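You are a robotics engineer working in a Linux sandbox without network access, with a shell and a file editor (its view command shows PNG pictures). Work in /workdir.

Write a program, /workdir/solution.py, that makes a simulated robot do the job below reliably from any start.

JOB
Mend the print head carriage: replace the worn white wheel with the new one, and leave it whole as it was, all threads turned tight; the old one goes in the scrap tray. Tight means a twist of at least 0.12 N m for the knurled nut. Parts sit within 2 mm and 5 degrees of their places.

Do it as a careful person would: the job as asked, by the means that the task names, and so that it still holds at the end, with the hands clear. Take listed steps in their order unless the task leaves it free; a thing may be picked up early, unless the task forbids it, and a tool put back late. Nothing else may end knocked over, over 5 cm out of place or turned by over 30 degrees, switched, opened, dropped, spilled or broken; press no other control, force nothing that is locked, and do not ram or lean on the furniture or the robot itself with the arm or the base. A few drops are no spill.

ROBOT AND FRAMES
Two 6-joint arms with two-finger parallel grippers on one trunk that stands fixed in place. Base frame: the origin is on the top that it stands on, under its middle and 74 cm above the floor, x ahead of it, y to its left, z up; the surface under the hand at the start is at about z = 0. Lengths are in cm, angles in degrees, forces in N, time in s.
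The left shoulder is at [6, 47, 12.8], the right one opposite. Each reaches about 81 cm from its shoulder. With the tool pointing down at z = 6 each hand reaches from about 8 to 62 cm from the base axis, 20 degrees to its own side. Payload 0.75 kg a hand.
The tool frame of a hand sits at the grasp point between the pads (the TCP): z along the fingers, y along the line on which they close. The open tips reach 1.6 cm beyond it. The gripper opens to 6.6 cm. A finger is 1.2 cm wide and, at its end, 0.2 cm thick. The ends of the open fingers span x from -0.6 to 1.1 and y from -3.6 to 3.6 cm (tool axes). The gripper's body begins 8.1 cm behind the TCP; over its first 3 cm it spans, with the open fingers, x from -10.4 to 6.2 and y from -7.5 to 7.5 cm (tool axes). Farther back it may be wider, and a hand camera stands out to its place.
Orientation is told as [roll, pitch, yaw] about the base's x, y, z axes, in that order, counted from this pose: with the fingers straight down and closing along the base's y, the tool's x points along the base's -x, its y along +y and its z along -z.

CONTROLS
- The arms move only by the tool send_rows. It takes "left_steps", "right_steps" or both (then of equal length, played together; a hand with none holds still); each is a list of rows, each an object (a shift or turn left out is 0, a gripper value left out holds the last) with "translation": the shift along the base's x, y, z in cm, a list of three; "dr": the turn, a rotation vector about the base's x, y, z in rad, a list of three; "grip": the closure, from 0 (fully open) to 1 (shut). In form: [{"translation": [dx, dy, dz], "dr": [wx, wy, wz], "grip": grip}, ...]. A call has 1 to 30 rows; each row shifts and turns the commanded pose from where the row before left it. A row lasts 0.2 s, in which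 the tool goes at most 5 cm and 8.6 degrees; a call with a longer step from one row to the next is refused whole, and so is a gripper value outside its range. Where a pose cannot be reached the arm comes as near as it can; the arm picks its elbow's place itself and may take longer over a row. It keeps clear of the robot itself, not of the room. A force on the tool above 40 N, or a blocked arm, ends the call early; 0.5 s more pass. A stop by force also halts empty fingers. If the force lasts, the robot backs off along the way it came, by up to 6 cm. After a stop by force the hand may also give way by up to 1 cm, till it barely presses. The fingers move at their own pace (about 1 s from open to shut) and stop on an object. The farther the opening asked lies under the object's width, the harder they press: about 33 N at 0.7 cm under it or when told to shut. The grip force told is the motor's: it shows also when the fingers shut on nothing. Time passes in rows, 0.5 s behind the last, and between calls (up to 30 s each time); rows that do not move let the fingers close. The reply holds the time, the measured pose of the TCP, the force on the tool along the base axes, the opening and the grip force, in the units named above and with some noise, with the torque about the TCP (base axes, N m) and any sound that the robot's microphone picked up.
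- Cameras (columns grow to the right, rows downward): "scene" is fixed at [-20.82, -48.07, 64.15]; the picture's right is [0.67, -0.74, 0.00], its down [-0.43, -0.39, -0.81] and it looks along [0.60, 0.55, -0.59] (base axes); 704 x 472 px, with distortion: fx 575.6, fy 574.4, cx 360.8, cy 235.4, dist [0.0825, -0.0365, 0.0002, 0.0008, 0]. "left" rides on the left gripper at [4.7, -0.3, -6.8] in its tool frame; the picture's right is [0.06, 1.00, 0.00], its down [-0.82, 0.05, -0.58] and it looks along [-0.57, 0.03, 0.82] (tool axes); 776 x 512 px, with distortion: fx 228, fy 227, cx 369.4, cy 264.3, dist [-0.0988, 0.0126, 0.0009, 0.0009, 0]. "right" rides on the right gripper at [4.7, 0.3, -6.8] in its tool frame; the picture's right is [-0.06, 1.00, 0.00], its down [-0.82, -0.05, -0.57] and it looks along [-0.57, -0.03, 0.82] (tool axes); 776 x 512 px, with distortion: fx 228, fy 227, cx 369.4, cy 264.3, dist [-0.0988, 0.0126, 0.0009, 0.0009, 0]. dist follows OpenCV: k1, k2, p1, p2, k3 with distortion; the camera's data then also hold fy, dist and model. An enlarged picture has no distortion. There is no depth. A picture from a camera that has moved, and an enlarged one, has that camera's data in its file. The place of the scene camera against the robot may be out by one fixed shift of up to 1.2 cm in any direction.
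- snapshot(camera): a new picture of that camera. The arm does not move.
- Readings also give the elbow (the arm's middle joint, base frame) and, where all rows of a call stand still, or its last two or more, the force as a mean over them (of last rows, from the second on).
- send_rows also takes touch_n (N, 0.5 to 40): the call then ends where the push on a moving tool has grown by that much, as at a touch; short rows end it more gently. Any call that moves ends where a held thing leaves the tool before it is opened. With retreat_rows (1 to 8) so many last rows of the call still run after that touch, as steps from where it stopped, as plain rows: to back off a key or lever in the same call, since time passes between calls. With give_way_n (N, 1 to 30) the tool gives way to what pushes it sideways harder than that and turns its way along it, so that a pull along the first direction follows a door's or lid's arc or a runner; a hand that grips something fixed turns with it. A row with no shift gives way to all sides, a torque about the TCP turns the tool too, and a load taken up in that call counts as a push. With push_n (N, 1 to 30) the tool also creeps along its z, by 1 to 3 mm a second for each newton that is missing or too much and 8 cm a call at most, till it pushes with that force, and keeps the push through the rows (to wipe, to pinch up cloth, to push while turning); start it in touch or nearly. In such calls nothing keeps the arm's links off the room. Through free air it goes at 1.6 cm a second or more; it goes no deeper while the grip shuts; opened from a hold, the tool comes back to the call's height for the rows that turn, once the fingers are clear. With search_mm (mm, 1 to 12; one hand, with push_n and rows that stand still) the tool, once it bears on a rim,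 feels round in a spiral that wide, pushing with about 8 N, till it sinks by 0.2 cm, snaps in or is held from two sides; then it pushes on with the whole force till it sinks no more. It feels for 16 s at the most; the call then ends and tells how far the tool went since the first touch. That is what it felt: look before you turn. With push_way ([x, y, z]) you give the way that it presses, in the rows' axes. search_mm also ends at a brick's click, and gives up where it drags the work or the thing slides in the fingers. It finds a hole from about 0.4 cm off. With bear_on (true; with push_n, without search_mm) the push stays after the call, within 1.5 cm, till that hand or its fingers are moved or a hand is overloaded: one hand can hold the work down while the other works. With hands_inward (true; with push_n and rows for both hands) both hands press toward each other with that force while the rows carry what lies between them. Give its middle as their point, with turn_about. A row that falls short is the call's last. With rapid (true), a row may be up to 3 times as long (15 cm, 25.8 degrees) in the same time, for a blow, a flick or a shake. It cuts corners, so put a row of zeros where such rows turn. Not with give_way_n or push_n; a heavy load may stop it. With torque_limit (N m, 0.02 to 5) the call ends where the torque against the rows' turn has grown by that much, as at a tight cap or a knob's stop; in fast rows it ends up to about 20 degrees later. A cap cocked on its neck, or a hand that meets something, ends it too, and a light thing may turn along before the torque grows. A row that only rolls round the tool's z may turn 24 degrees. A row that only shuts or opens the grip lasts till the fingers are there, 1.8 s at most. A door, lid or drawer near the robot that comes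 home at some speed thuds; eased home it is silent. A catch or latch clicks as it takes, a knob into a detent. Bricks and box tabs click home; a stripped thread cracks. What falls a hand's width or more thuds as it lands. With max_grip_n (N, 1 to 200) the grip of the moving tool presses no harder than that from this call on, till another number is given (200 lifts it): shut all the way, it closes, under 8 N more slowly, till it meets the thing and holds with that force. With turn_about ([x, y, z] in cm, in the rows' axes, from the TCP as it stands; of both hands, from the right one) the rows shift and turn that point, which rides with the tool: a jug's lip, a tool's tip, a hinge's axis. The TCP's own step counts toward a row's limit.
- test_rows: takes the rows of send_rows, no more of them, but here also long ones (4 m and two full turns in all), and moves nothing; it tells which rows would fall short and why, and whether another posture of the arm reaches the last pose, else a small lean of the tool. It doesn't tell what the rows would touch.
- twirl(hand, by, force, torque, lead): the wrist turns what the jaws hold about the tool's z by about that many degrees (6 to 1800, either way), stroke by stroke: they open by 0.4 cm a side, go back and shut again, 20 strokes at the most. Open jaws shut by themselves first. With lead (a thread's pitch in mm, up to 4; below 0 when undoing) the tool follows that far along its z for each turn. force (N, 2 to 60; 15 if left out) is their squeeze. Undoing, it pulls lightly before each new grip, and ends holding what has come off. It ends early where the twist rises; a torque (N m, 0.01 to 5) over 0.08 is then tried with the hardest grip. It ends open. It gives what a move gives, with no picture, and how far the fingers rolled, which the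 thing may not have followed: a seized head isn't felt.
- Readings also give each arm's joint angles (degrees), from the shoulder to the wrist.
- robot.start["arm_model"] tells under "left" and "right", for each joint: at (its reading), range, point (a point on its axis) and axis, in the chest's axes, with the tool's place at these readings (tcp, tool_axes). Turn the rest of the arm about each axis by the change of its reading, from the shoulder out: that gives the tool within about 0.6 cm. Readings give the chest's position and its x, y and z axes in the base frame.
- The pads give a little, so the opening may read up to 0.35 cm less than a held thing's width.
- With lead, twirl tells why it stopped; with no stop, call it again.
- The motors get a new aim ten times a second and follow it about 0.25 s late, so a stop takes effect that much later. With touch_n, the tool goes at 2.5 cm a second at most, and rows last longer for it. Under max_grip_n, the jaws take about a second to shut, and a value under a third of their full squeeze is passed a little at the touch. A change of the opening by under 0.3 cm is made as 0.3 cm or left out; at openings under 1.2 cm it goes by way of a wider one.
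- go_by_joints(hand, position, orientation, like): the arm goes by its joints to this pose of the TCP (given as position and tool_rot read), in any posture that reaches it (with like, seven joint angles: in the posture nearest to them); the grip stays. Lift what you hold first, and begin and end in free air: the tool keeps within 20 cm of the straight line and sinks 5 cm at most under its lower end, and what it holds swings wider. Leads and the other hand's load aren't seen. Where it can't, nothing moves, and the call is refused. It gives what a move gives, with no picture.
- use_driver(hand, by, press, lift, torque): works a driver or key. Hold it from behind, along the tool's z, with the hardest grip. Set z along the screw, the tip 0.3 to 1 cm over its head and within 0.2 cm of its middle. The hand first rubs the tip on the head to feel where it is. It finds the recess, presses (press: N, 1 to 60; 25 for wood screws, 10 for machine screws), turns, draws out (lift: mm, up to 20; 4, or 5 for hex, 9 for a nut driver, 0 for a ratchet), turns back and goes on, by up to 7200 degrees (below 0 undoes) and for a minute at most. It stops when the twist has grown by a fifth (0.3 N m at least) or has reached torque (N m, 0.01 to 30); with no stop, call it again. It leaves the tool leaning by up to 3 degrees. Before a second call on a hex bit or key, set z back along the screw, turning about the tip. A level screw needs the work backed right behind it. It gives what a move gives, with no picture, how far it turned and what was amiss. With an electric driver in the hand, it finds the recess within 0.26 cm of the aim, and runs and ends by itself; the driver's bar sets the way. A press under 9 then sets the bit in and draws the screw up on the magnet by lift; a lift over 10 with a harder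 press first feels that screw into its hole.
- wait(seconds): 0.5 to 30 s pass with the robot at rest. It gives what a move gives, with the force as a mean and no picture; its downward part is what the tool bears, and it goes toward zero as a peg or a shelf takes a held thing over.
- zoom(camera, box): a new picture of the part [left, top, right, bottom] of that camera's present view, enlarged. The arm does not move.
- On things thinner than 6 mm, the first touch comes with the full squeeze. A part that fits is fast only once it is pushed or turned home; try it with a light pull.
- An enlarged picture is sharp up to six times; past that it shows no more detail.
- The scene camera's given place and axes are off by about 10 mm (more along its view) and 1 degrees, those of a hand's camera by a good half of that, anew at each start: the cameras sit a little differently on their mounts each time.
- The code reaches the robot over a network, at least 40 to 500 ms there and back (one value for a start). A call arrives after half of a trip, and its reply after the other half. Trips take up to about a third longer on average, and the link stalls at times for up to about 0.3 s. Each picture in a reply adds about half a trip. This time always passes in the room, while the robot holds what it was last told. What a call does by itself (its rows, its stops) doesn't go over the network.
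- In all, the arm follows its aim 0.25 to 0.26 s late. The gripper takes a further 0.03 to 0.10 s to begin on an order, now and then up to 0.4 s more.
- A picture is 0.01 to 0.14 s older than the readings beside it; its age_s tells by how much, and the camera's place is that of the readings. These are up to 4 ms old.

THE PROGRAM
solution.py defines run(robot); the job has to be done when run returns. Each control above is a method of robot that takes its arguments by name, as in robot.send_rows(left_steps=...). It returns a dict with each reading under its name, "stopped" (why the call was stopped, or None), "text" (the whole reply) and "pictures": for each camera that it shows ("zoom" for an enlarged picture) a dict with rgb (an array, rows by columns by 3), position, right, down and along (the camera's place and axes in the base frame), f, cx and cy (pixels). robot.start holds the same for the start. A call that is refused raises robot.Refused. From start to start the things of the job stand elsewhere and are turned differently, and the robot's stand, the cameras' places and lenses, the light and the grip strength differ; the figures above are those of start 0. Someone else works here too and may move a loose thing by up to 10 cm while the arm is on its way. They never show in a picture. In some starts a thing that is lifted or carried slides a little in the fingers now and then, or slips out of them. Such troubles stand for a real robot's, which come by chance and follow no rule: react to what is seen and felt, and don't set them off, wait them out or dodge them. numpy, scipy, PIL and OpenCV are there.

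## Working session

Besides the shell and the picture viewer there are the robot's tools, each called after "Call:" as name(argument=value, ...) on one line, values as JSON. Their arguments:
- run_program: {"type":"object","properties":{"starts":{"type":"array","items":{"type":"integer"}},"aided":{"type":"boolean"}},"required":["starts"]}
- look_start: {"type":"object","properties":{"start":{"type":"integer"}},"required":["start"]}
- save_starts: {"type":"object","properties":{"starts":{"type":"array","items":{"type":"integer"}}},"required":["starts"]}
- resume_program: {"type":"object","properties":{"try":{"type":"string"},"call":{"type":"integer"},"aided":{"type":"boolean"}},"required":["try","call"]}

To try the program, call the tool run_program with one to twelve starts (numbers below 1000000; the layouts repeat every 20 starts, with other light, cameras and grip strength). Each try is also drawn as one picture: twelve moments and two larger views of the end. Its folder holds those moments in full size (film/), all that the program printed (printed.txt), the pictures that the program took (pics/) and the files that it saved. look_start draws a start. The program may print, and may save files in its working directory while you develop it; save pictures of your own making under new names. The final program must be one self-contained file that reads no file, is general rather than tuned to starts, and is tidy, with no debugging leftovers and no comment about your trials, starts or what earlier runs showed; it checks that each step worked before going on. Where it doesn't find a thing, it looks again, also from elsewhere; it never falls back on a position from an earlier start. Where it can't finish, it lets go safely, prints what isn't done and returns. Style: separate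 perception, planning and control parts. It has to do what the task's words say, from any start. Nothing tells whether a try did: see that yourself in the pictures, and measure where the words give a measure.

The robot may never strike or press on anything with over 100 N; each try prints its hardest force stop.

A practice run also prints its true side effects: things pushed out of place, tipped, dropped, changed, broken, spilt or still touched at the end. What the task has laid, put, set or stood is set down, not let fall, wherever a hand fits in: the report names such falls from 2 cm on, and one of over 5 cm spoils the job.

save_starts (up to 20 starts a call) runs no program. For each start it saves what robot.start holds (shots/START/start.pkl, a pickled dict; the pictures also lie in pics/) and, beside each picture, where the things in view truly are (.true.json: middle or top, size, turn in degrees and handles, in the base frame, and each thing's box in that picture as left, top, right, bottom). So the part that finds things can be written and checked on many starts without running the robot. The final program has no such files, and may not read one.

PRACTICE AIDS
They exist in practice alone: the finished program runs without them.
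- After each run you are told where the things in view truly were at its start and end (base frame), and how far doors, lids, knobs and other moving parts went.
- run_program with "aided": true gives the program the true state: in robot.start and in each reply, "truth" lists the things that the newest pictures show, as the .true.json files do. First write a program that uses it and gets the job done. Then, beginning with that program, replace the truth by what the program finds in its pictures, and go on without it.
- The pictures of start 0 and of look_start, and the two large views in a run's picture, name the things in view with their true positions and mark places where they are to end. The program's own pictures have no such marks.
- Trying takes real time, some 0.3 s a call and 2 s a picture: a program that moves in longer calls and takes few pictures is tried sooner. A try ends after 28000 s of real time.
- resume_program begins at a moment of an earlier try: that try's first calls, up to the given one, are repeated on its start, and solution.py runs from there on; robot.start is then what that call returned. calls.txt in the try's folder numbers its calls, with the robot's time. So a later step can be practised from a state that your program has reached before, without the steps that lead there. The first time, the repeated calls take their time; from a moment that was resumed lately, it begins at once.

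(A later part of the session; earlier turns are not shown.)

View /workdir/view/m3.png

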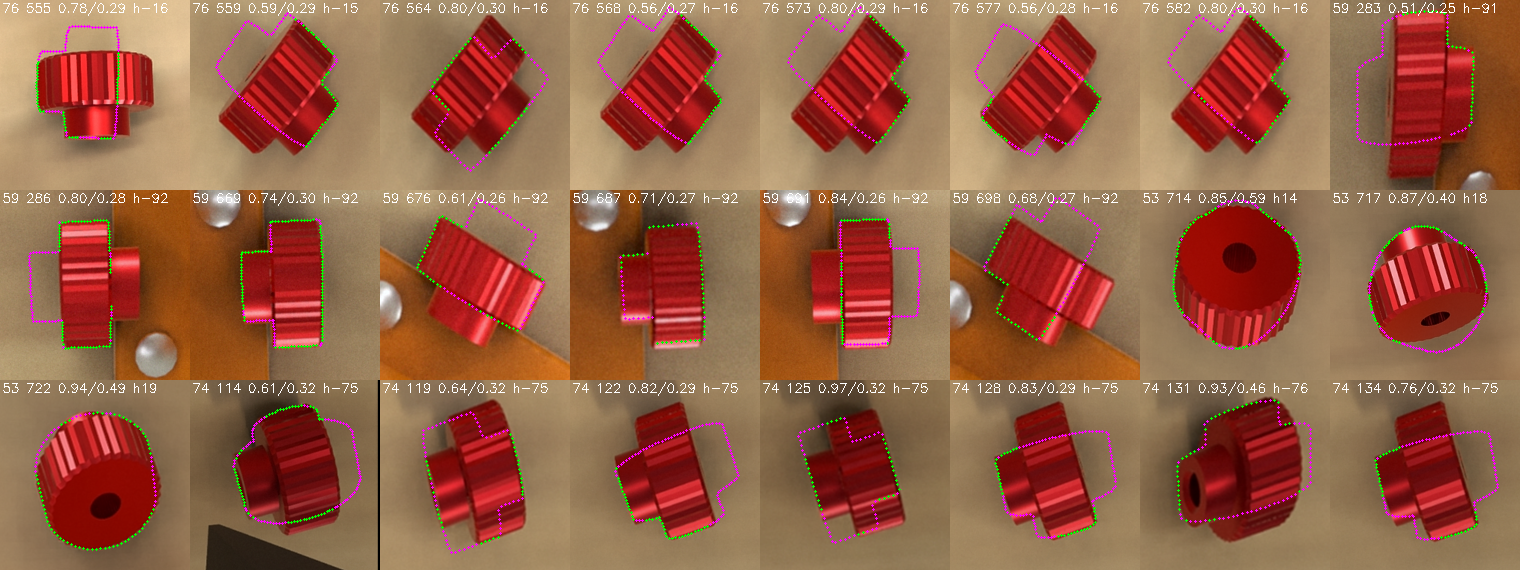

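```bash
cd /workdir && wc -l src/*.py && cat src/00_head.py src/10_model.py
```

```text
   81 src/00_head.py
  110 src/10_model.py
  227 src/20_fit.py
  175 src/25_find.py
  275 src/30_bench.py
  275 src/40_arm.py
  216 src/45_eyes.py
  557 src/50_job.py
   53 src/60_run.py
 1969 total
import collections
import copy

import cv2
import numpy as np
from scipy.spatial import ConvexHull
from scipy.spatial.transform import Rotation


# ----------------------------------------------------------------------------
# Geometry (lengths in cm; a pose is a 4 x 4 matrix)
# ----------------------------------------------------------------------------

def make_pose(position=(0, 0, 0), rotation=None):
    pose = np.eye(4)
    pose[:3, 3] = position
    if rotation is not None:
        pose[:3, :3] = rotation
    return pose


def turn(vector):
    """Rotation matrix of a rotation vector (rad)."""
    return cv2.Rodrigues(np.array(vector, float))[0]


def turn_vector(rotation):
    return Rotation.from_matrix(rotation).as_rotvec()


def about_z(degrees):
    return turn([0, 0, np.radians(degrees)])


def tipped(position, degrees):
    """A pose that is turned about the y axis."""
    return make_pose(position, turn([0, np.radians(degrees), 0]))


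def inverse(pose):
    return make_pose(-pose[:3, :3].T @ pose[:3, 3], pose[:3, :3].T)


def carry(pose, points):
    return np.asarray(points, float) @ pose[:3, :3].T + pose[:3, 3]


def gap_between(start, goal):
    """Shift and rotation vector that lead from one pose to another."""
    return np.r_[goal[:3, 3] - start[:3, 3], turn_vector(goal[:3, :3] @ start[:3, :3].T)]


def length(vector):
    return float(np.linalg.norm(vector))


def wrap(degrees, period=360.0):
    return (degrees + period / 2) % period - period / 2


def heading(pose):
    """Direction of a pose's x axis about the vertical, in degrees."""
    return float(np.degrees(np.arctan2(pose[1, 0], pose[0, 0])))


def lean(pose):
    """Angle between a pose's z axis and the vertical line, in degrees."""
    return float(np.degrees(np.arccos(min(1.0, abs(pose[2, 2])))))


POINTING_DOWN = np.diag([-1.0, 1.0, -1.0])


def tool_pose(position, yaw):
    """Pose of a tool that points straight down."""
    return make_pose(position, about_z(yaw) @ POINTING_DOWN)


def tool_yaw(pose):
    return wrap(heading(pose) + 180)


# ----------------------------------------------------------------------------
# Shapes of the things of the job
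# ----------------------------------------------------------------------------

TABLE, ORANGE, TEAL, RED, METAL, BLACK, UNKNOWN = range(7)
PAINT_COLOURS = {TABLE: (180, 150, 110), ORANGE: (195, 110, 25), TEAL: (20, 115, 115), RED: (165, 25, 35),
                 METAL: (140, 143, 148), BLACK: (30, 30, 32), UNKNOWN: (100, 100, 100)}


class Solid:
    """A convex piece of one paint. The outline of a traced one is used for fitting."""

    def __init__(self, corners, paint, traced=True):
        self.corners, self.paint, self.traced = np.array(corners, float), paint, traced
        self.faces = np.unique(np.round(ConvexHull(self.corners).equations, 6), axis=0)

    def placed(self, pose, **changes):
        twin = copy.copy(self)
        normals = self.faces[:, :3] @ pose[:3, :3].T
        twin.corners = carry(pose, self.corners)
        twin.faces = np.c_[normals, self.faces[:, 3] - normals @ pose[:3, 3]]
        vars(twin).update(changes)
        return twin


def placed(solids, pose, **changes):
    return [solid.placed(pose, **changes) for solid in solids]


def corners_of(solids):
    return np.concatenate([solid.corners for solid in solids])


def block(xs, ys, zs, paint, traced=True):
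    return Solid([(x, y, z) for x in xs for y in ys for z in zs], paint, traced)


def circle(radius, height, count=32, at=(0, 0)):
    angles = np.arange(count) * 2 * np.pi / count
    return np.c_[at[0] + radius * np.cos(angles), at[1] + radius * np.sin(angles), np.full(count, height)]


def drum(profile, paint, at=(0, 0), traced=True):
    """A round piece, given as (radius, height) pairs."""
    return Solid(np.concatenate([circle(r, z, at=at) for r, z in profile]), paint, traced)


# Each part's frame has its origin at the middle of its underside. The cradle and the
# carriage share an origin on the table; x runs from the single stud to the pair.
STUDS = np.array([(-3.0, 0.0), (3.0, -2.6), (3.0, 2.6)])
STUD_TOP, WHEEL_SEAT, BRACE_SEAT = 9.5, 5.5, 6.52
NUT_SEAT, NUT_FREE, THREAD_PITCH = 8.36, 8.83, 0.08
WHEEL_RADIUS, WHEEL_HEIGHT = 1.2, 1.02
NUT_RADIUS, NUT_HEIGHT, NUT_HEAD = 1.022, 1.42, 0.57
BRACE_HEIGHT, BRACE_BAR, BRACE_WIDTH = 1.85, 0.9, 1.58

CRADLE = [block((-5.8, 5.8), (-6.19, 6.19), (0, 0.43), ORANGE)] + [
    piece for a in (-1, 1) for b in (-1, 1) for piece in (
        block((a * 3.45, a * 5.01), (b * 3.03, b * 4.6), (0.43, 4.39), ORANGE),
        block((a * 4.48, a * 5.01), (b * 3.03, b * 4.6), (4.39, 5.02), ORANGE),
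        block((a * 3.45, a * 5.01), (b * 4.07, b * 4.6), (4.39, 5.02), ORANGE))]
CARRIAGE = [block((-4.35, 4.35), (-3.94, 3.94), (4.39, 4.76), METAL),
            block((-4.4, 3.0), (-2.3, 2.3), (1.1, 4.39), UNKNOWN, traced=False)] + [
    drum(profile, METAL, stud) for stud in STUDS
    for profile in ([(0.47, 4.76), (0.47, WHEEL_SEAT)], [(0.25, WHEEL_SEAT), (0.25, 9.35), (0.15, STUD_TOP)])]
WHEEL_PROFILE = [(0.94, 0), (WHEEL_RADIUS, 0.24), (WHEEL_RADIUS, 0.77), (0.94, WHEEL_HEIGHT)]
RINGS = [(0.8, METAL), (0.678, BLACK), (0.424, METAL), (0.28, UNKNOWN)]
BEARING = [drum([(radius, 1.027 + 0.003 * layer), (radius, 1.028 + 0.003 * layer)], paint, traced=paint != UNKNOWN)
           for layer, (radius, paint) in enumerate(RINGS)]
SHADED_BEARING = placed(BEARING[:1], np.eye(4), paint=BLACK)
WHEEL = [drum(WHEEL_PROFILE, BLACK)] + BEARING
WORN_WHEEL = [drum(WHEEL_PROFILE, METAL)] + BEARING
NUT = [drum([(0.56, 0.04), (0.56, NUT_HEAD)], RED), drum([(NUT_RADIUS, NUT_HEAD), (NUT_RADIUS, NUT_HEIGHT)], RED)]
BRACE = [block((-2.4, 3.0), (-0.79, 0.79), (BRACE_BAR, 1.83), TEAL),
         block((2.21, 3.79), (-1.98, 1.98), (BRACE_BAR, 1.83), TEAL)] + [
    drum(profile, TEAL, stud) for stud in STUDS
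    for profile in ([(0.51, 0), (0.51, 0.84)], [(0.905, 0.84), (0.905, BRACE_HEIGHT)])]

TRAY_FLOOR, TRAY_RIM = 0.4, 2.2
TRAY = [block((-5.5, 5.5), (-4.25, 4.25), (0, TRAY_FLOOR), RED)] + [
    wall for side in (-1, 1) for wall in (block((side * 5.2, side * 5.5), (-4.25, 4.25), (0, TRAY_RIM), RED),
                                          block((-5.5, 5.5), (side * 3.95, side * 4.25), (0, TRAY_RIM), RED))]

FINGER_REACH, PAD_MIDDLE, WIDE_OPEN = 1.6, 0.27, 6.6
FINGER_END = [(x, y, FINGER_REACH) for x in (-0.17, 0.833) for y in (-0.007, 0.164)]
FINGER_MIDDLE = [(x, y, -1.5) for x in (-1.27, 1.423) for y in (0.301, 1.584)]
FINGER_ROOT = [(x, y, -4.8) for x in (-2.5, 2.1) for y in (0.55, 4.5)]
FINGER = [Solid(FINGER_END + FINGER_MIDDLE, BLACK), Solid(FINGER_MIDDLE + FINGER_ROOT, BLACK, traced=False)]

# paint: the main colour; width: between the fingers; tips: how far above its underside the fingertips
# end in a grip; seat: the height of its underside on the carriage; search: how far its edges are sought;
# stances: how it can rest with its middle over the origin, upright first;
# shaded: how it looks where its bright metal mirrors the dark hand.
Kind = collections.namedtuple("Kind", "solids paint width height radius tips seat round search stances shaded",
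                              defaults=[None])
NUTS = Kind(NUT, RED, 2 * NUT_RADIUS, NUT_HEIGHT, NUT_RADIUS, 0.66, NUT_SEAT, True, 0.35,
            [np.eye(4), tipped((-0.6, 0, 0.36), 47), tipped((-0.85, 0, NUT_RADIUS), 90), tipped((0, 0, NUT_HEIGHT), 180)])
WHEELS = Kind(WHEEL, BLACK, 2 * WHEEL_RADIUS, WHEEL_HEIGHT, WHEEL_RADIUS, 0.15, WHEEL_SEAT, True, 0.17,
              [np.eye(4), tipped((-WHEEL_HEIGHT / 2, 0, WHEEL_RADIUS), 90)])
WORN_WHEELS = WHEELS._replace(solids=WORN_WHEEL, paint=METAL, shaded=WORN_WHEEL[:1] + SHADED_BEARING)
BRACES = Kind(BRACE, TEAL, BRACE_WIDTH, BRACE_HEIGHT, 4.9, 0.7, BRACE_SEAT, False, 0.6,
              [make_pose((-1.3, 0, 0)), tipped((1.3, 0, BRACE_HEIGHT), 180)])


def fingers(opening):
    """Both fingers in the tool's frame."""
    return [solid for side in (-1, 1)
            for solid in placed(FINGER, make_pose((0, side * opening / 2, 0), np.diag([1.0, side, 1.0])))]
```

```bash
cd /workdir && cat src/30_bench.py
```

```text
# ----------------------------------------------------------------------------
# Planning: what lies where, and where the hand fits
# ----------------------------------------------------------------------------

ON_CARRIAGE, ON_TABLE, IN_TRAY, IN_HAND, LOST = "on the carriage", "on the table", "in the tray", "in the hand", "lost"
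CRUISE = 14.5
NUT_CARRYING_TIPS = 0.31
STEEPEST_LEAN = 37.0


class Part:
    """A part that can be picked up. `local` is its pose on the carriage, in the tool or on the bench;
    `home` tells that it was put where it is to end: seated, tight, or set down in the tray."""

    def __init__(self, name, kind, stud=None):
        self.name, self.kind, self.stud = name, kind, stud
        self.state, self.local, self.home = ON_CARRIAGE, self.seat(), False

    def seat(self, height=None):
        """Its place on the carriage, or a place above that."""
        middle = (0, 0) if self.stud is None else STUDS[self.stud]
        return make_pose((*middle, self.kind.seat if height is None else height))

    @property
    def yaws(self):
        """Turns about its axis that make no difference."""
        return range(0, 360, 15) if self.kind.round else [0]

    def grips(self, leans=(0,)):
        """Poses of the tool that holds it, in its own frame; the tool may lean about its closing line."""
        middle, yaws = ((0, 0), self.yaws) if self.kind.round else ((0.6, 0), (180, 0))
        tips = NUT_CARRYING_TIPS if self.kind is NUTS and self.state == ON_TABLE else self.kind.tips
        return [tool_pose((*middle, tips + 0.5 * abs(np.sin(np.radians(angle)))), yaw)
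                @ tipped((0, 0, 0), angle) @ make_pose((-PAD_MIDDLE, 0, -FINGER_REACH))
                for angle in leans for yaw in yaws]

    @property
    def middle(self):
        return carry(self.local, (0, 0, self.kind.height / 2))

    @property
    def tilt(self):
        """Its angle from upright, or from the tool's axis while it is held."""
        return float(np.degrees(np.arccos(np.clip(self.local[2, 2] * (-1 if self.state == IN_HAND else 1), -1, 1))))

    @property
    def askew(self):
        return self.tilt > STEEPEST_LEAN + 4

    def table_grips(self):
        """Poses of the tool that take it from the table. If it has fallen over, the tool leans
        toward its top, so that setting it down with the opposite lean turns it toward upright."""
        if not self.askew:
            return [self.local @ grip for grip in self.grips((0, -12, 12, -24, 24))]
        angles = [70.0, 110.0] if self.kind.seat == WHEEL_SEAT else [self.tilt - STEEPEST_LEAN]
        grips = [self.local @ tool_pose((0, 0, self.kind.height / 2), yaw) @ tipped((0, 0, 0), side * angle)
                 @ make_pose((-PAD_MIDDLE, 0, 0.25 - FINGER_REACH))
                 for angle in angles for side in (-1, 1) for yaw in self.yaws]
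        return [grip for grip in grips if abs(grip[2, 1]) < 0.05 and grip[2, 2] < -0.75]

    @property
    def gape(self):
        """The opening that lets the fingers pass it."""
        return self.kind.width + 1.2

    def fills(self, opening):
        """Whether fingers that shut to this opening are on it."""
        return abs(opening - self.kind.width + 0.1) < 0.3


def slab(xs, ys, height):
    x, y = np.meshgrid(*[np.linspace(*ends, int(ends[1] - ends[0]) + 2) for ends in (xs, ys)])
    return np.c_[x.ravel(), y.ravel(), np.full(x.size, height)]


ASSEMBLY_TOPS = np.concatenate([slab((-5.8, 5.8), (-6.2, 6.2), 0.6), slab((-5, 5), (-4.6, 4.6), 5.1),
                                slab((-4, 4), (-3.6, 3.6), 9.9)])
BRACE_TOPS = np.concatenate([slab((-3.9, 3.9), (-0.9, 0.9), BRACE_HEIGHT), slab((2.1, 3.9), (-3.5, 3.5), BRACE_HEIGHT)])
TRAY_TOPS = slab((-5.5, 5.5), (-4.25, 4.25), TRAY_RIM)
TRAY_TOPS = TRAY_TOPS[(np.abs(TRAY_TOPS[:, :2]) > [5.4, 4.2]).any(axis=1)]


def clearance(tool, opening, tops):
    """Room between the hand, with all that lies behind it, and the tops of things."""
    half = opening / 2
    #                 tool z,  x from, to,   half width
    boxes = np.array([(1.6,    -0.6,   1.1,  half + 0.55),
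                      (0.7,    -1.3,   1.5,  half + 1.6),
                      (-1.5,   -2.0,   2.0,  half + 3.0),
                      (-3.2,   -2.6,   2.3,  half + 4.5),
                      (-5.4,   2.3,    7.9,  2.7),
                      (-8.0,   -10.5,  6.3,  7.6)]).T[:, :, None]
    x, y, z = carry(inverse(tool), tops).T
    gaps = np.maximum(np.maximum(z - boxes[0], np.abs(y) - boxes[3]), np.maximum(boxes[1] - x, x - boxes[2]))
    return float(gaps.min(initial=20.0))


class Bench:
    """All that is known of the things on the table."""

    def __init__(self):
        self.cradle = self.carriage = self.tray = None
        self.nuts = [Part("nut %d" % (stud + 1), NUTS, stud) for stud in range(len(STUDS))]
        self.wheels = [Part("wheel %d" % (stud + 1), WHEELS, stud) for stud in range(len(STUDS))]
        self.brace = Part("the brace", BRACES)
        self.spare = Part("the new wheel", WHEELS)
        self.spare.state, self.worn = LOST, None
        self.parts = [*self.nuts, *self.wheels, self.brace, self.spare]
        self.bare = np.zeros(GRID.shape[:2], bool)
        self.clutter = np.zeros((0, 3))

    def pose_of(self, part):
        return self.carriage @ part.local if part.state == ON_CARRIAGE else part.local

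    def carriage_solids(self, without=None):
        """The carriage and what is on it, in its own frame; the wheels only hide things."""
        solids = list(CARRIAGE)
        for part in self.parts:
            if part.state == ON_CARRIAGE and part is not without:
                plain = {"paint": UNKNOWN, "traced": False} if part.kind.seat == WHEEL_SEAT else {}
                solids += placed(part.kind.solids, part.local, **plain)
        return solids

    def scenery(self, without=None):
        return placed(CRADLE, self.cradle) + placed(self.carriage_solids(without), self.carriage)

    def tray_solids(self):
        return [] if self.tray is None else placed(TRAY, self.tray)

    def in_tray(self, place, margin=0.0):
        if self.tray is None:
            return False
        return bool(np.all(np.abs(carry(inverse(self.tray), (*place[:2], 0))[:2]) - margin < (5.2, 3.95)))

    def tray_behind(self, tool):
        """Whether the camera of a hand at this pose sees the red tray behind what lies between the fingers."""
        return self.in_tray(carry(tool, np.array([-0.57, 0, 1]) * tool[2, 3]), 2.8)

    def table_solids(self):
        """The known things that stand loose on the table."""
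        solids = self.tray_solids()
        for part in self.parts:
            if part.state == ON_TABLE:
                solids += placed(part.kind.solids, part.local)
        return solids

    def find_clutter(self):
        """Whatever is neither bare table nor a known thing counts as a steep heap."""
        flat = np.dstack([GRID, np.zeros(GRID.shape[:2])])
        for part in self.parts:
            if part.state == ON_TABLE:
                self.bare = self.bare | (np.linalg.norm(GRID - part.middle[:2], axis=-1) < part.kind.radius + 1.0)
        known = self.bare.copy()
        for pose, halves in ((self.cradle, (6.6, 7.0)), (self.tray, (6.4, 5.2))):
            if pose is not None:
                known |= (np.abs(carry(inverse(pose), flat)[..., :2]) < halves).all(axis=-1)
        taken = grow(shrink(~known, CELL), CELL)
        depth = cv2.distanceTransform(taken.astype(np.uint8), cv2.DIST_L2, 5) * CELL
        heaps = np.dstack([GRID, np.minimum(1.5 + 2.2 * depth, 27.0)])[::4, ::4]
        self.clutter = heaps[taken[::4, ::4] & (depth[::4, ::4] < 14)]

    def tops(self, near, radius=18.0, without=None, assembly=True):
        """Top points of whatever stands round a place."""
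        groups = [self.clutter]
        if assembly:
            groups.append(carry(self.cradle, ASSEMBLY_TOPS))
        if self.tray is not None:
            groups.append(carry(self.tray, TRAY_TOPS))
        for part in self.parts:
            if part.state == ON_TABLE and part is not without:
                groups.append(carry(part.local, corners_of(part.kind.solids)[::3] if part.kind.round else BRACE_TOPS))
        tops = np.concatenate(groups)
        return tops[np.linalg.norm(tops[:, :2] - near[:2], axis=1) < radius]

    def best_pose(self, arm, poses, part, assembly=True, wrist=None):
        """Of some poses of the tool, the index of one with room, in reach, upright and with little turn of the wrist."""
        tops = self.tops(poses[0][:3, 3], without=part, assembly=assembly)
        wrist = arm.joints[5] if wrist is None else wrist
        ratings = []
        for index, pose in enumerate(poses):
            room = clearance(pose, part.gape, tops) if abs(arm.wrist_at(pose)) < 160 else -20.0
            effort = abs(arm.wrist_at(pose) - wrist) / 360 if part.kind.round else 0.5 * (index % 2)
            strain = 1.5 * max(3.0 - arm.spare_reach(pose), 0) + 0.1 * max(25.0 - arm.wrist_bend(pose), 0)
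            ratings.append(min(room, 1.5) - strain - 0.03 * lean(pose) - 0.4 * effort)
        return int(np.argmax(ratings))

    def best_grip(self, arm, part):
        """The pose in which an arm best takes a part from the table, and the least of its room and spare reach."""
        grips = part.table_grips()
        grip = grips[self.best_pose(arm, grips, part)]
        room = clearance(grip, part.gape, self.tops(grip[:3, 3], without=part))
        return grip, min(room, arm.spare_reach(grip) - 2.0)

    def is_heaped(self, place):
        """Whether a place lies well inside something unknown."""
        return self.tops(place, 1.5, assembly=False)[:, 2].max(initial=0.0) > 7.0

    def is_free(self, place, part):
        """Whether a part can be put down at this pose and be taken up again."""
        tops = self.tops(place[:3, 3], without=part)
        if np.linalg.norm(tops[:, :2] - place[:2, 3], axis=1).min(initial=20.0) < part.kind.radius + 3.2:
            return False
        grips = part.grips()[::2]
        return np.mean([clearance(place @ grip, part.gape, tops) > 1.5 for grip in grips]) > 0.3

    def free_place(self, part, arms):
        """A free pose on bare table near the cradle that all these arms reach, or None."""
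        spots = GRID[::5, ::5][(shrink(self.bare, part.kind.radius + 1.5) & (GRID[..., 0] > 10))[::5, ::5]]
        cost = np.linalg.norm(spots - self.cradle[:2, 3], axis=1) + 0.15 * np.abs(spots[:, 0] - 20)
        for spot in spots[np.argsort(cost)]:
            place = make_pose((*spot, 0), about_z(heading(self.cradle)))
            if (all(4.0 < arm.spare_reach(tool_pose((*spot, 8.0), 0)) < 36.0 for arm in arms)
                    and self.is_free(place, part)):
                return place
        return None

    def route(self, arm, start, goal):
        """Poses that lead up, across and down to the goal, clear of everything."""
        for height in (CRUISE, 18.0, 23.0, 30.0):
            ends = [arm.within_reach(make_pose((*pose[:2, 3], max(height, pose[2, 3])), pose[:3, :3]))
                    for pose in (start, goal)]
            way = arm.line(*ends, 3.0)
            if all(clearance(pose, arm.opening, self.tops(pose[:3, 3])) > 1.0 for pose in way[1:-1:2]):
                break
        return [*ends, goal]

    def lookouts(self, last):
        """Places from which to seek a thing that was last seen at this one, near ones first."""
        ring = [last[:2] + offset for offset in circle(9.0, 0, 4)[:, :2]]
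        wide = [np.array([x, y], float) for x in (16, 34) for y in (-30, -10, 10, 30)]
        return [np.clip(spot, (12, -42), (42, 42))
                for spot in [last[:2], *ring, *sorted(wide, key=lambda spot: length(spot - last[:2]))]]

    @property
    def held(self):
        return next((part for part in self.parts if part.state == IN_HAND), None)

    def steps(self):
        """What may be done next, as pairs of a verb and a part; a later one stands in when an earlier one fails."""
        stripping = self.worn is None or self.worn.state == ON_CARRIAGE
        lost = [part for part in self.parts if part.state == LOST]
        if self.held is not None:
            if not stripping and not self.held.askew:
                yield "scrap" if self.held is self.worn else "put on", self.held
            yield "set aside", self.held
        elif lost:
            yield "find", lost[0]
        elif stripping:
            on = [part for part in (*self.nuts, self.brace, self.worn) if part and part.state == ON_CARRIAGE]
            yield ("take off", on[0]) if on else ("pick out the match of", self.spare)
        else:
            for part in (self.worn, self.spare, self.brace, *self.nuts):
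                if part.state == ON_TABLE:
                    yield "pick up", part
                elif part.state == ON_CARRIAGE and not part.home:
                    yield "tighten" if part.kind is NUTS else "seat", part
                if part in (self.spare, self.brace) and not part.home:
                    return

    def not_done(self):
        """What is left of the job, in words."""
        if self.worn is None or self.worn.state == ON_CARRIAGE:
            left = ["the worn wheel is still on the carriage"]
            return left + ["%s is off and %s" % (part.name, part.state)
                           for part in (*self.nuts, self.brace) if part.state != ON_CARRIAGE]
        left = [] if self.worn.state == IN_TRAY else ["the worn wheel has not been laid in the scrap tray"]
        for part in (self.spare, self.brace, *self.nuts):
            if part.state != ON_CARRIAGE:
                left.append("%s is not on the carriage but %s" % (part.name, part.state))
            elif not part.home:
                left.append("%s is not known to be %s" % (part.name, "tight" if part.kind is NUTS else "seated"))
        return left
```

```bash
cd /workdir && cat src/50_job.py | head -420
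```

```text
# ----------------------------------------------------------------------------
# Control: the steps of the job
# ----------------------------------------------------------------------------

WRIST_END = 166.0
TWIST_RISE = 0.12
OFF_AXIS = 0.14


def above(pose, height):
    return make_pose((0, 0, height)) @ pose


class Worker:
    """Carries out single steps with one arm at a time; each step raises a Mishap unless it has worked."""

    def __init__(self, robot, bench):
        self.bench, self.eyes = bench, Eyes(bench)
        self.arms = [Arm(robot, "left"), Arm(robot, "right")]
        self.arm = None

    # -- getting about

    def own_side(self, arm, x, y, z):
        return tool_pose((x, y if arm.side == "left" else -y, z), 0)

    def park(self, arm):
        goal = self.own_side(arm, 17, 35, 27)
        arm.move(*([goal] if self.bench.cradle is None else self.bench.route(arm, arm.pose, goal)), step=4)

    def use(self, arm):
        """Bring this arm into play, and the other one out of its way."""
        if self.arm not in (None, arm):
            self.park(self.arm)
        self.arm = arm
        return arm

    def best_arm(self, *needs, among=None):
        """The arm that reaches some places best; each comes with the spare reach that it calls for."""
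        def rating(arm):
            spares = [arm.spare_reach(tool_pose(place, 0)) - spare for place, spare in needs]
            worst = min(spares)
            return min(worst, 2.5) + 0.01 * worst + 0.5 * (arm is self.arm) + 3 * min(spares[0], 0)
        return max(among or self.arms, key=rating)

    def stud_need(self, part):
        return carry(self.bench.carriage @ part.seat(12.5), (0, 0, 0)), 1.5

    def onward_needs(self, part):
        """Where a part is to end, as needs of reach."""
        if part is not self.bench.worn:
            return [self.stud_need(part)]
        return [] if self.bench.tray is None else [((*self.bench.tray[:2, 3], 2.5), -6.0)]

    def travel(self, goal):
        arm = self.arm
        arm.move(*self.bench.route(arm, arm.pose, arm.within_reach(goal, 1.0)), step=3.0)
        if not arm.anchored:
            arm.anchor()

    def rise(self):
        pose = self.arm.pose
        self.arm.move(self.arm.within_reach(above(pose, max(13.0 - pose[2, 3], 0)), 0.5), step=0.8)

    def look_down(self, place, height=CRUISE):
        """Bring the camera over a place, the hand turned so that it has room, and scan the table there."""
        arm = self.arm
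        poses = [arm.within_reach(tool_pose((*place[:2], height), yaw) @ make_pose((-0.1 * height, 0, 0)))
                 for yaw in range(0, 360, 30)]
        self.travel(poses[self.bench.best_pose(arm, poses, self.bench.spare)])
        return self.eyes.scan(arm, place)

    # -- surveying and seeking

    def survey(self):
        """Calibrate both arms, find the assembly, and map the table."""
        tops = []
        for arm in self.arms:
            arm.anchor()
        self.park(self.arms[1])
        for arm in self.arms:
            self.use(arm)
            mount_fit, met, views = None, False, []
            for x, y in ((25, 19), (16, 19), (35, 14), (25, 8), (30, 30)):
                if met and mount_fit.share > 0.75 and len(views) >= 3:
                    break
                arm.move(self.own_side(arm, x, y, 29), step=4)
                if not views:
                    arm.gains = white_balance(arm.snapshot())
                if mount_fit is None or mount_fit.share < 0.88:
                    arm.open_to(4.0)
                    fit = self.eyes.fit_fingers(arm)
                    arm.open_to(WIDE_OPEN)
                    if mount_fit is None or fit.share > mount_fit.share:
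                        mount_fit, arm.mount = fit, inverse(fit.pose)
                views.append((arm.snapshot(), arm.joints))
                met = met or self.eyes.meet_assembly(arm, self.eyes.top_view(arm, views[-1][0]))
            if not met:
                raise Mishap("the %s hand does not find the carriage" % arm.side)
            hand = self.eyes.hand_solids(arm)
            tops += [TopView(view, arm.pose_at(joints) @ arm.mount, 0.5, hand) for view, joints in views]
        self.read_map(tops)

    def read_map(self, tops):
        bench = self.bench
        trays = [tray for tray in map(spot_tray, tops) if tray is not None]
        if trays:
            middle = np.median([tray[:3, 3] for tray in trays], axis=0)
            bench.tray = min(trays, key=lambda tray: length(tray[:3, 3] - middle))
        spots = [spot for top in tops for spot in spot_dark_discs(top)] or [bench.cradle[:2, 3]]
        likely = max(spots, key=lambda spot: sum(length(spot - other) < 2 for other in spots)
                     - 0.1 * length(spot - bench.cradle[:2, 3]))
        bench.spare.local = make_pose((*likely, 0))
        bench.bare = np.any([top.table for top in tops], axis=0)
        bench.find_clutter()
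        #DEV
        note('map', bench.cradle[:3, 3], heading(bench.cradle), 'tray', None if bench.tray is None else bench.tray[:2, 3], 'wheel', bench.spare.local[:2, 3], np.array(spots).round(1).tolist())
        show_map(bench)
        #END

    def sight_on_table(self, part, place):
        """Look closely for a part near a place on the table, and note what is seen."""
        bench = self.bench
        pose = self.eyes.examine(self.arm, part, np.r_[place[:2], TRAY_FLOOR * bench.in_tray(place)])
        part.state, part.local = (LOST, part.local) if pose is None else (ON_TABLE, pose)
        if pose is not None and part is bench.worn and part.home and bench.in_tray(part.middle):
            part.state = IN_TRAY
        bench.find_clutter()
        return pose is not None

    def sight_on_stud(self, part):
        """Look whether a part that fell has slid down its studs."""
        self.use(self.best_arm(self.stud_need(part)))
        last = part.local
        for yaw in (0, 120):
            self.travel(self.bench.carriage @ tool_pose(part.seat(CRUISE)[:3, 3], yaw))
            view = self.eyes.inspect(self.arm)
            part.state, part.local = ON_CARRIAGE, part.seat(NUT_FREE if part.kind is NUTS else None)
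            if self.eyes.gauge_seated(self.arm, view, part):
                return True
            part.state, part.local = LOST, last
        return False

    def find(self, part):
        bench, last = self.bench, part.middle
        if last[2] > WHEEL_SEAT - 1 and self.sight_on_stud(part):
            return
        for lookout in bench.lookouts(last):
            arm = self.use(self.best_arm(((*lookout, 12.0), -6.0)))
            if arm.opening < WIDE_OPEN - 0.3:
                arm.open_to(WIDE_OPEN)
            view, _ = self.look_down(lookout, 21.0)
            for spot in self.eyes.sightings(arm, view, part, np.r_[lookout, 0], 13.0):
                if self.sight_on_table(part, spot):
                    return
                if not bench.is_heaped(spot):
                    self.use(self.best_arm(((*spot[:2], 12.0), -6.0)))
                    self.look_down(spot)
                    if self.sight_on_table(part, spot):
                        return
        raise Mishap("%s is nowhere to be seen" % part.name)

    def pick_out_worn(self, spare):
        bench = self.bench
        self.use(self.best_arm((carry(bench.cradle, (0, 0, 15)), 1.0))).open_to(WIDE_OPEN)
        for x, yaw in ((-4, 0), (4, 180), (0, 45), (0, -45)):
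            self.travel(bench.cradle @ tool_pose((x, 0, 15), yaw))
            bench.worn = self.eyes.pick_out_worn(self.arm)
            if bench.worn is not None:
                bench.worn.name, bench.worn.kind, spare.stud = "the worn wheel", WORN_WHEELS, bench.worn.stud
                return
        raise Mishap("no wheel on the carriage looks white")

    # -- gripping

    def shut_on(self, part):
        arm = self.arm
        arm.open_to(0)
        #DEV
        if not part.fills(arm.opening): note('shut', part.name, arm.opening, arm.reading('grasp_force'))
        #END
        if not part.fills(arm.opening):
            arm.open_to(part.gape)
            raise Mishap("the fingers did not close on " + part.name)

    def take_hold(self, part):
        """Shut the fingers on a part, and note how it sits between them."""
        self.arm.rest()
        self.shut_on(part)
        local = inverse(self.arm.pose) @ self.bench.pose_of(part)
        if part.kind.seat == WHEEL_SEAT and local[2, 2] > 0:
            local = local @ tipped((0, 0, WHEEL_HEIGHT), 180)
        if part.kind.round:
            local[:3, :3] = local[:3, :3] @ about_z(-np.degrees(np.arctan2(local[1, 0], local[1, 1])))
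        local[1, 3] = 0
        part.state, part.local, part.home = IN_HAND, local, False

    def feel_held(self, part):
        if not part.fills(self.arm.opening):
            raise Mishap(part.name + " slipped out of the fingers")

    def check_held(self, part):
        self.feel_held(part)
        if not self.eyes.gauge_held(self.arm, part):
            raise Mishap(part.name + " is not seen in the fingers")

    def let_go(self, part, state, local):
        self.arm.rest()
        self.arm.open_to(part.gape)
        part.state, part.local = state, local

    def recover(self):
        """After a mishap, take stock of what the hand holds, and get it clear of the work."""
        arm, part = self.arm, self.bench.held
        if part is not None and not part.fills(arm.opening):
            part.state, part.local = LOST, arm.pose @ part.local
        if self.bench.held is None and arm.opening < 3.2:
            arm.open_to(3.6)
        self.rise()

    # -- work on the table

    def pick_up(self, part):
        bench = self.bench
        margins = {arm: min(bench.best_grip(arm, part)[1], 0.5) for arm in self.arms}
        able = [arm for arm in self.arms if margins[arm] == max(margins.values())]
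        arm = self.use(self.best_arm(((*part.middle[:2], 2.0), -5.0), *self.onward_needs(part), among=able))
        arm.open_to(part.gape + 0.6)
        self.look_down(part.middle)
        for close in (False, True):
            if not self.sight_on_table(part, part.middle):
                raise Mishap(part.name + " is not where it was")
            if part.askew and not part.kind.round:
                raise Mishap(part.name + " lies upside down")
            goal, margin = bench.best_grip(arm, part)
            if margin < -1.5:
                raise Mishap("the hand has no room to take " + part.name)
            if not close:
                arm.move(arm.within_reach(above(goal, arm.pose[2, 3] - goal[2, 3]), 1.0),
                         arm.within_reach(above(goal, 4.5), 1.0))
        #DEV
        note('pick', part.name, arm.side, goal[:3, 3], tool_yaw(goal), lean(goal), 'room', clearance(goal, part.gape, bench.tops(goal[:3, 3], without=part)), 'spare', arm.spare_reach(goal))
        #END
        arm.move(above(goal, 2.0), step=1.0)
        arm.settle(above(goal, 2.0), 0.15, 3)
        place, tilt = part.middle, part.tilt
        if not self.sight_on_table(part, place) or length((part.middle - place)[:2]) > 0.3 or abs(part.tilt - tilt) > 45:
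            raise Mishap(part.name + " has moved")
        goal = make_pose(part.middle - place) @ goal
        #DEV
        note('last look', part.middle - place)
        #END
        arm.move(above(goal, 0.1), step=0.5)
        arm.settle(goal, 0.1)
        self.take_hold(part)
        arm.move(above(arm.pose, 2.5), step=0.8)

    def lay_down(self, part, place):
        """Set the held part down at this pose, as nearly upright as the hand can lean, let go and rise a little."""
        arm, bench = self.arm, self.bench
        self.check_held(part)
        slant = tipped((0, 0, 0), -np.sign(part.local[0, 2]) * max(part.tilt - STEEPEST_LEAN, 0))
        poses = [arm.within_reach(place @ make_pose(rotation=about_z(yaw)) @ slant @ inverse(part.local), 1.5)
                 for yaw in part.yaws]
        goal = poses[bench.best_pose(arm, poses, part)]
        goal = above(goal, place[2, 3] - carry(goal @ part.local, corners_of(part.kind.solids))[:, 2].min())
        #DEV
        note('lay', part.name, arm.side, goal[:3, 3], tool_yaw(goal), lean(goal), 'room', clearance(goal, part.gape, bench.tops(goal[:3, 3], without=part)), 'spare', arm.spare_reach(goal))
        #END
        arm.move(arm.within_reach(above(goal, arm.pose[2, 3] - goal[2, 3]), 1.0), above(goal, 2.5))
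        arm.settle(above(goal, 1.2), 0.25, 2)
        for _ in range(3):
            arm.move(above(goal, -0.5), step=0.3, free=[])
            if arm.pose[2, 3] < goal[2, 3] + 0.15:
                break
        #DEV
        note('down', deg(gap_between(goal, arm.pose)), truth_near(arm.reply, arm.pose @ part.local))
        #END
        self.feel_held(part)
        pose = arm.pose @ part.local
        self.let_go(part, LOST, make_pose((*pose[:2, 3], place[2, 3]), about_z(heading(pose))))
        arm.move(arm.within_reach(above(arm.pose, 4.0), 0.5), step=1.0)

    def set_aside(self, part, arms=None):
        for _ in range(4):
            place = self.bench.free_place(part, arms or [self.arm])
            if place is None:
                break
            self.look_down(place[:3, 3])
            if self.bench.is_free(place, part):
                self.lay_down(part, place)
                if not self.sight_on_table(part, part.middle):
                    raise Mishap(part.name + " does not stand where it was put")
                return
        raise Mishap("there is no room on the table for " + part.name)

    def scrap(self, wheel):
        arm, bench = self.arm, self.bench
        last = bench.cradle if bench.tray is None else bench.tray
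        for lookout in bench.lookouts(last[:3, 3]):
            if arm.spare_reach(tool_pose((*lookout, 21.0), 0)) > -14 and self.look_down(lookout, 21.0)[1]:
                break
        else:
            raise Mishap("the scrap tray is nowhere to be seen")
        if arm.spare_reach(tool_pose((*bench.tray[:2, 3], 2.5), 0)) < -6.5:
            return self.set_aside(wheel, self.arms)
        self.look_down(bench.tray[:3, 3])
        self.lay_down(wheel, bench.tray @ make_pose((0, 0, TRAY_FLOOR)))
        wheel.home = True
        self.sight_on_table(wheel, wheel.middle)
        if wheel.state != IN_TRAY:
            raise Mishap("the worn wheel is not seen in the tray")

    # -- work on the carriage

    def gauge(self, part):
        """Look at a part on the carriage. A nut's height is counted from its turns, unless it is clearly another."""
        arm, counted = self.arm, part.local
        if part.kind is NUTS and self.bench.tray_behind(arm.pose):
            self.roll_round(part, min(range(-160, 161, 20), key=lambda wrist: (
                self.bench.tray_behind(arm.pose_at(np.r_[arm.joints[:5], wrist])), abs(wrist - arm.joints[5]))))
        if not self.eyes.gauge_seated(arm, self.eyes.inspect(arm), part):
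            part.state, part.local = LOST, self.bench.pose_of(part)
            raise Mishap(part.name + " is not seen on the carriage")
        if part.kind is NUTS and abs(part.local[2, 3] - counted[2, 3]) < 0.1:
            part.local = counted

    def upright(self, part):
        """Pose of a part that is on its studs."""
        return self.bench.carriage @ part.seat(part.local[2, 3])

    def reach_for(self, part, wrist):
        """Bring the open fingers round a part that is on the carriage."""
        arm, grips = self.arm, part.grips()
        grip = grips[self.bench.best_pose(arm, [self.upright(part) @ grip for grip in grips], part, False, wrist)]
        goal = self.upright(part) @ grip
        self.travel(above(goal, 13.0 - goal[2, 3]))
        arm.open_to(part.gape)
        self.gauge(part)
        goal = self.upright(part) @ grip
        arm.settle(above(goal, 12.6 - goal[2, 3]), 0.15, 3)
        arm.move(above(goal, 0.1), step=0.6)
        arm.settle(goal, 0.07)

    def centre_on(self, nut, offset, tips=NUTS.tips):
        """Bring the open fingers to rest round a nut, with its axis this far along the pads."""
        arm = self.arm
        goal = tool_pose(carry(self.upright(nut), (0, 0, tips + FINGER_REACH)), tool_yaw(arm.pose))
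        if arm.settle(goal @ make_pose((-offset, 0, 0)), 0.08, 12, tip=(0, 0, 1.0)) > 0.25:
            raise Mishap("the hand does not come to rest round " + nut.name)

    def roll_round(self, nut, wrist):
        """Turn the open fingers round a nut, with their tips well above the brace. Gives the twist."""
        if self.arm.pose[2, 3] - FINGER_REACH < NUT_SEAT + 0.48:
            self.centre_on(nut, OFF_AXIS)
        return self.arm.roll_to(wrist)

    def pad_offset(self, nut):
        """Where along the pads a nut on its stud lies."""
        return carry(inverse(self.arm.pose) @ self.upright(nut), (0, 0, 1.0))[0]

    def grip_nut(self, nut, angle):
        """Grip a nut near the wrist's axis, with room in the wrist to turn it by this angle."""
        arm = self.arm
        if abs(arm.joints[5] + angle) > WRIST_END + 4:
            self.roll_round(nut, -np.sign(angle) * WRIST_END)
        for _ in range(4):
            #DEV
            n0 = ROBOT[0].n
            #END
            self.centre_on(nut, OFF_AXIS)
            self.shut_on(nut)
            #DEV
            self.centred = (ROBOT[0].n - n0 - 1, carry(inverse(arm.pose) @ self.upright(nut), (0, 0, 1.0)))
            #END
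            if abs(self.pad_offset(nut) - OFF_AXIS - 0.03) < 0.17:
                return
            arm.open_to(nut.gape)
        raise Mishap("the fingers do not get a good hold of " + nut.name)

    def turn_nut(self, nut, angle, step=23.0):
        """Turn the gripped nut by about this angle. Gives the twist that the wrist reads."""
        arm, begin = self.arm, self.arm.joints[5]
        twist = arm.roll_to(np.clip(begin + angle, -WRIST_END, WRIST_END), step, gripping=True)
        sunk = (arm.joints[5] - begin) / 360 * THREAD_PITCH
        nut.local = nut.seat(np.clip(nut.local[2, 3] - sunk, NUT_SEAT, NUT_FREE))
        #DEV
        note('turn', round(arm.joints[5] - begin), 'twist', twist, arm.opening, self.centred, carry(inverse(arm.pose) @ self.upright(nut), (0, 0, 1.0)), truth_near(arm.reply, self.bench.pose_of(nut)), arm.reply.get('sound', ''))
        #END
        if not nut.fills(arm.opening):
            raise Mishap("the fingers slid off " + nut.name)
        return twist

    def stroke(self, nut, angle):
        """Grip a nut, turn it and let go. Gives the twist."""
        self.grip_nut(nut, angle)
        twist = self.turn_nut(nut, angle)
        self.arm.open_to(nut.gape + 0.8)
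        return twist

    def thread_left(self, nut):
        """The angle by which a nut is short of its seat, as its height shows."""
        return (nut.local[2, 3] - NUT_SEAT) / THREAD_PITCH * 360

    def unscrew(self, nut):
        """Turn a nut until it has run off its thread."""
        if self.thread_left(nut) < 300:
            self.grip_nut(nut, -100)
            self.turn_nut(nut, -45, step=8.0)
            self.arm.open_to(nut.gape + 0.8)
        for _ in range(5):
            needed = int(np.ceil(((NUT_FREE - nut.local[2, 3]) / THREAD_PITCH * 360 + 80) / (2 * WRIST_END)))
            for _ in range(np.clip(needed, 1, 4)):
                self.stroke(nut, -2 * WRIST_END)
            self.gauge(nut)
            if needed <= 4 and nut.local[2, 3] > NUT_FREE - 0.06:
                return
        raise Mishap(nut.name + " does not come loose")
```

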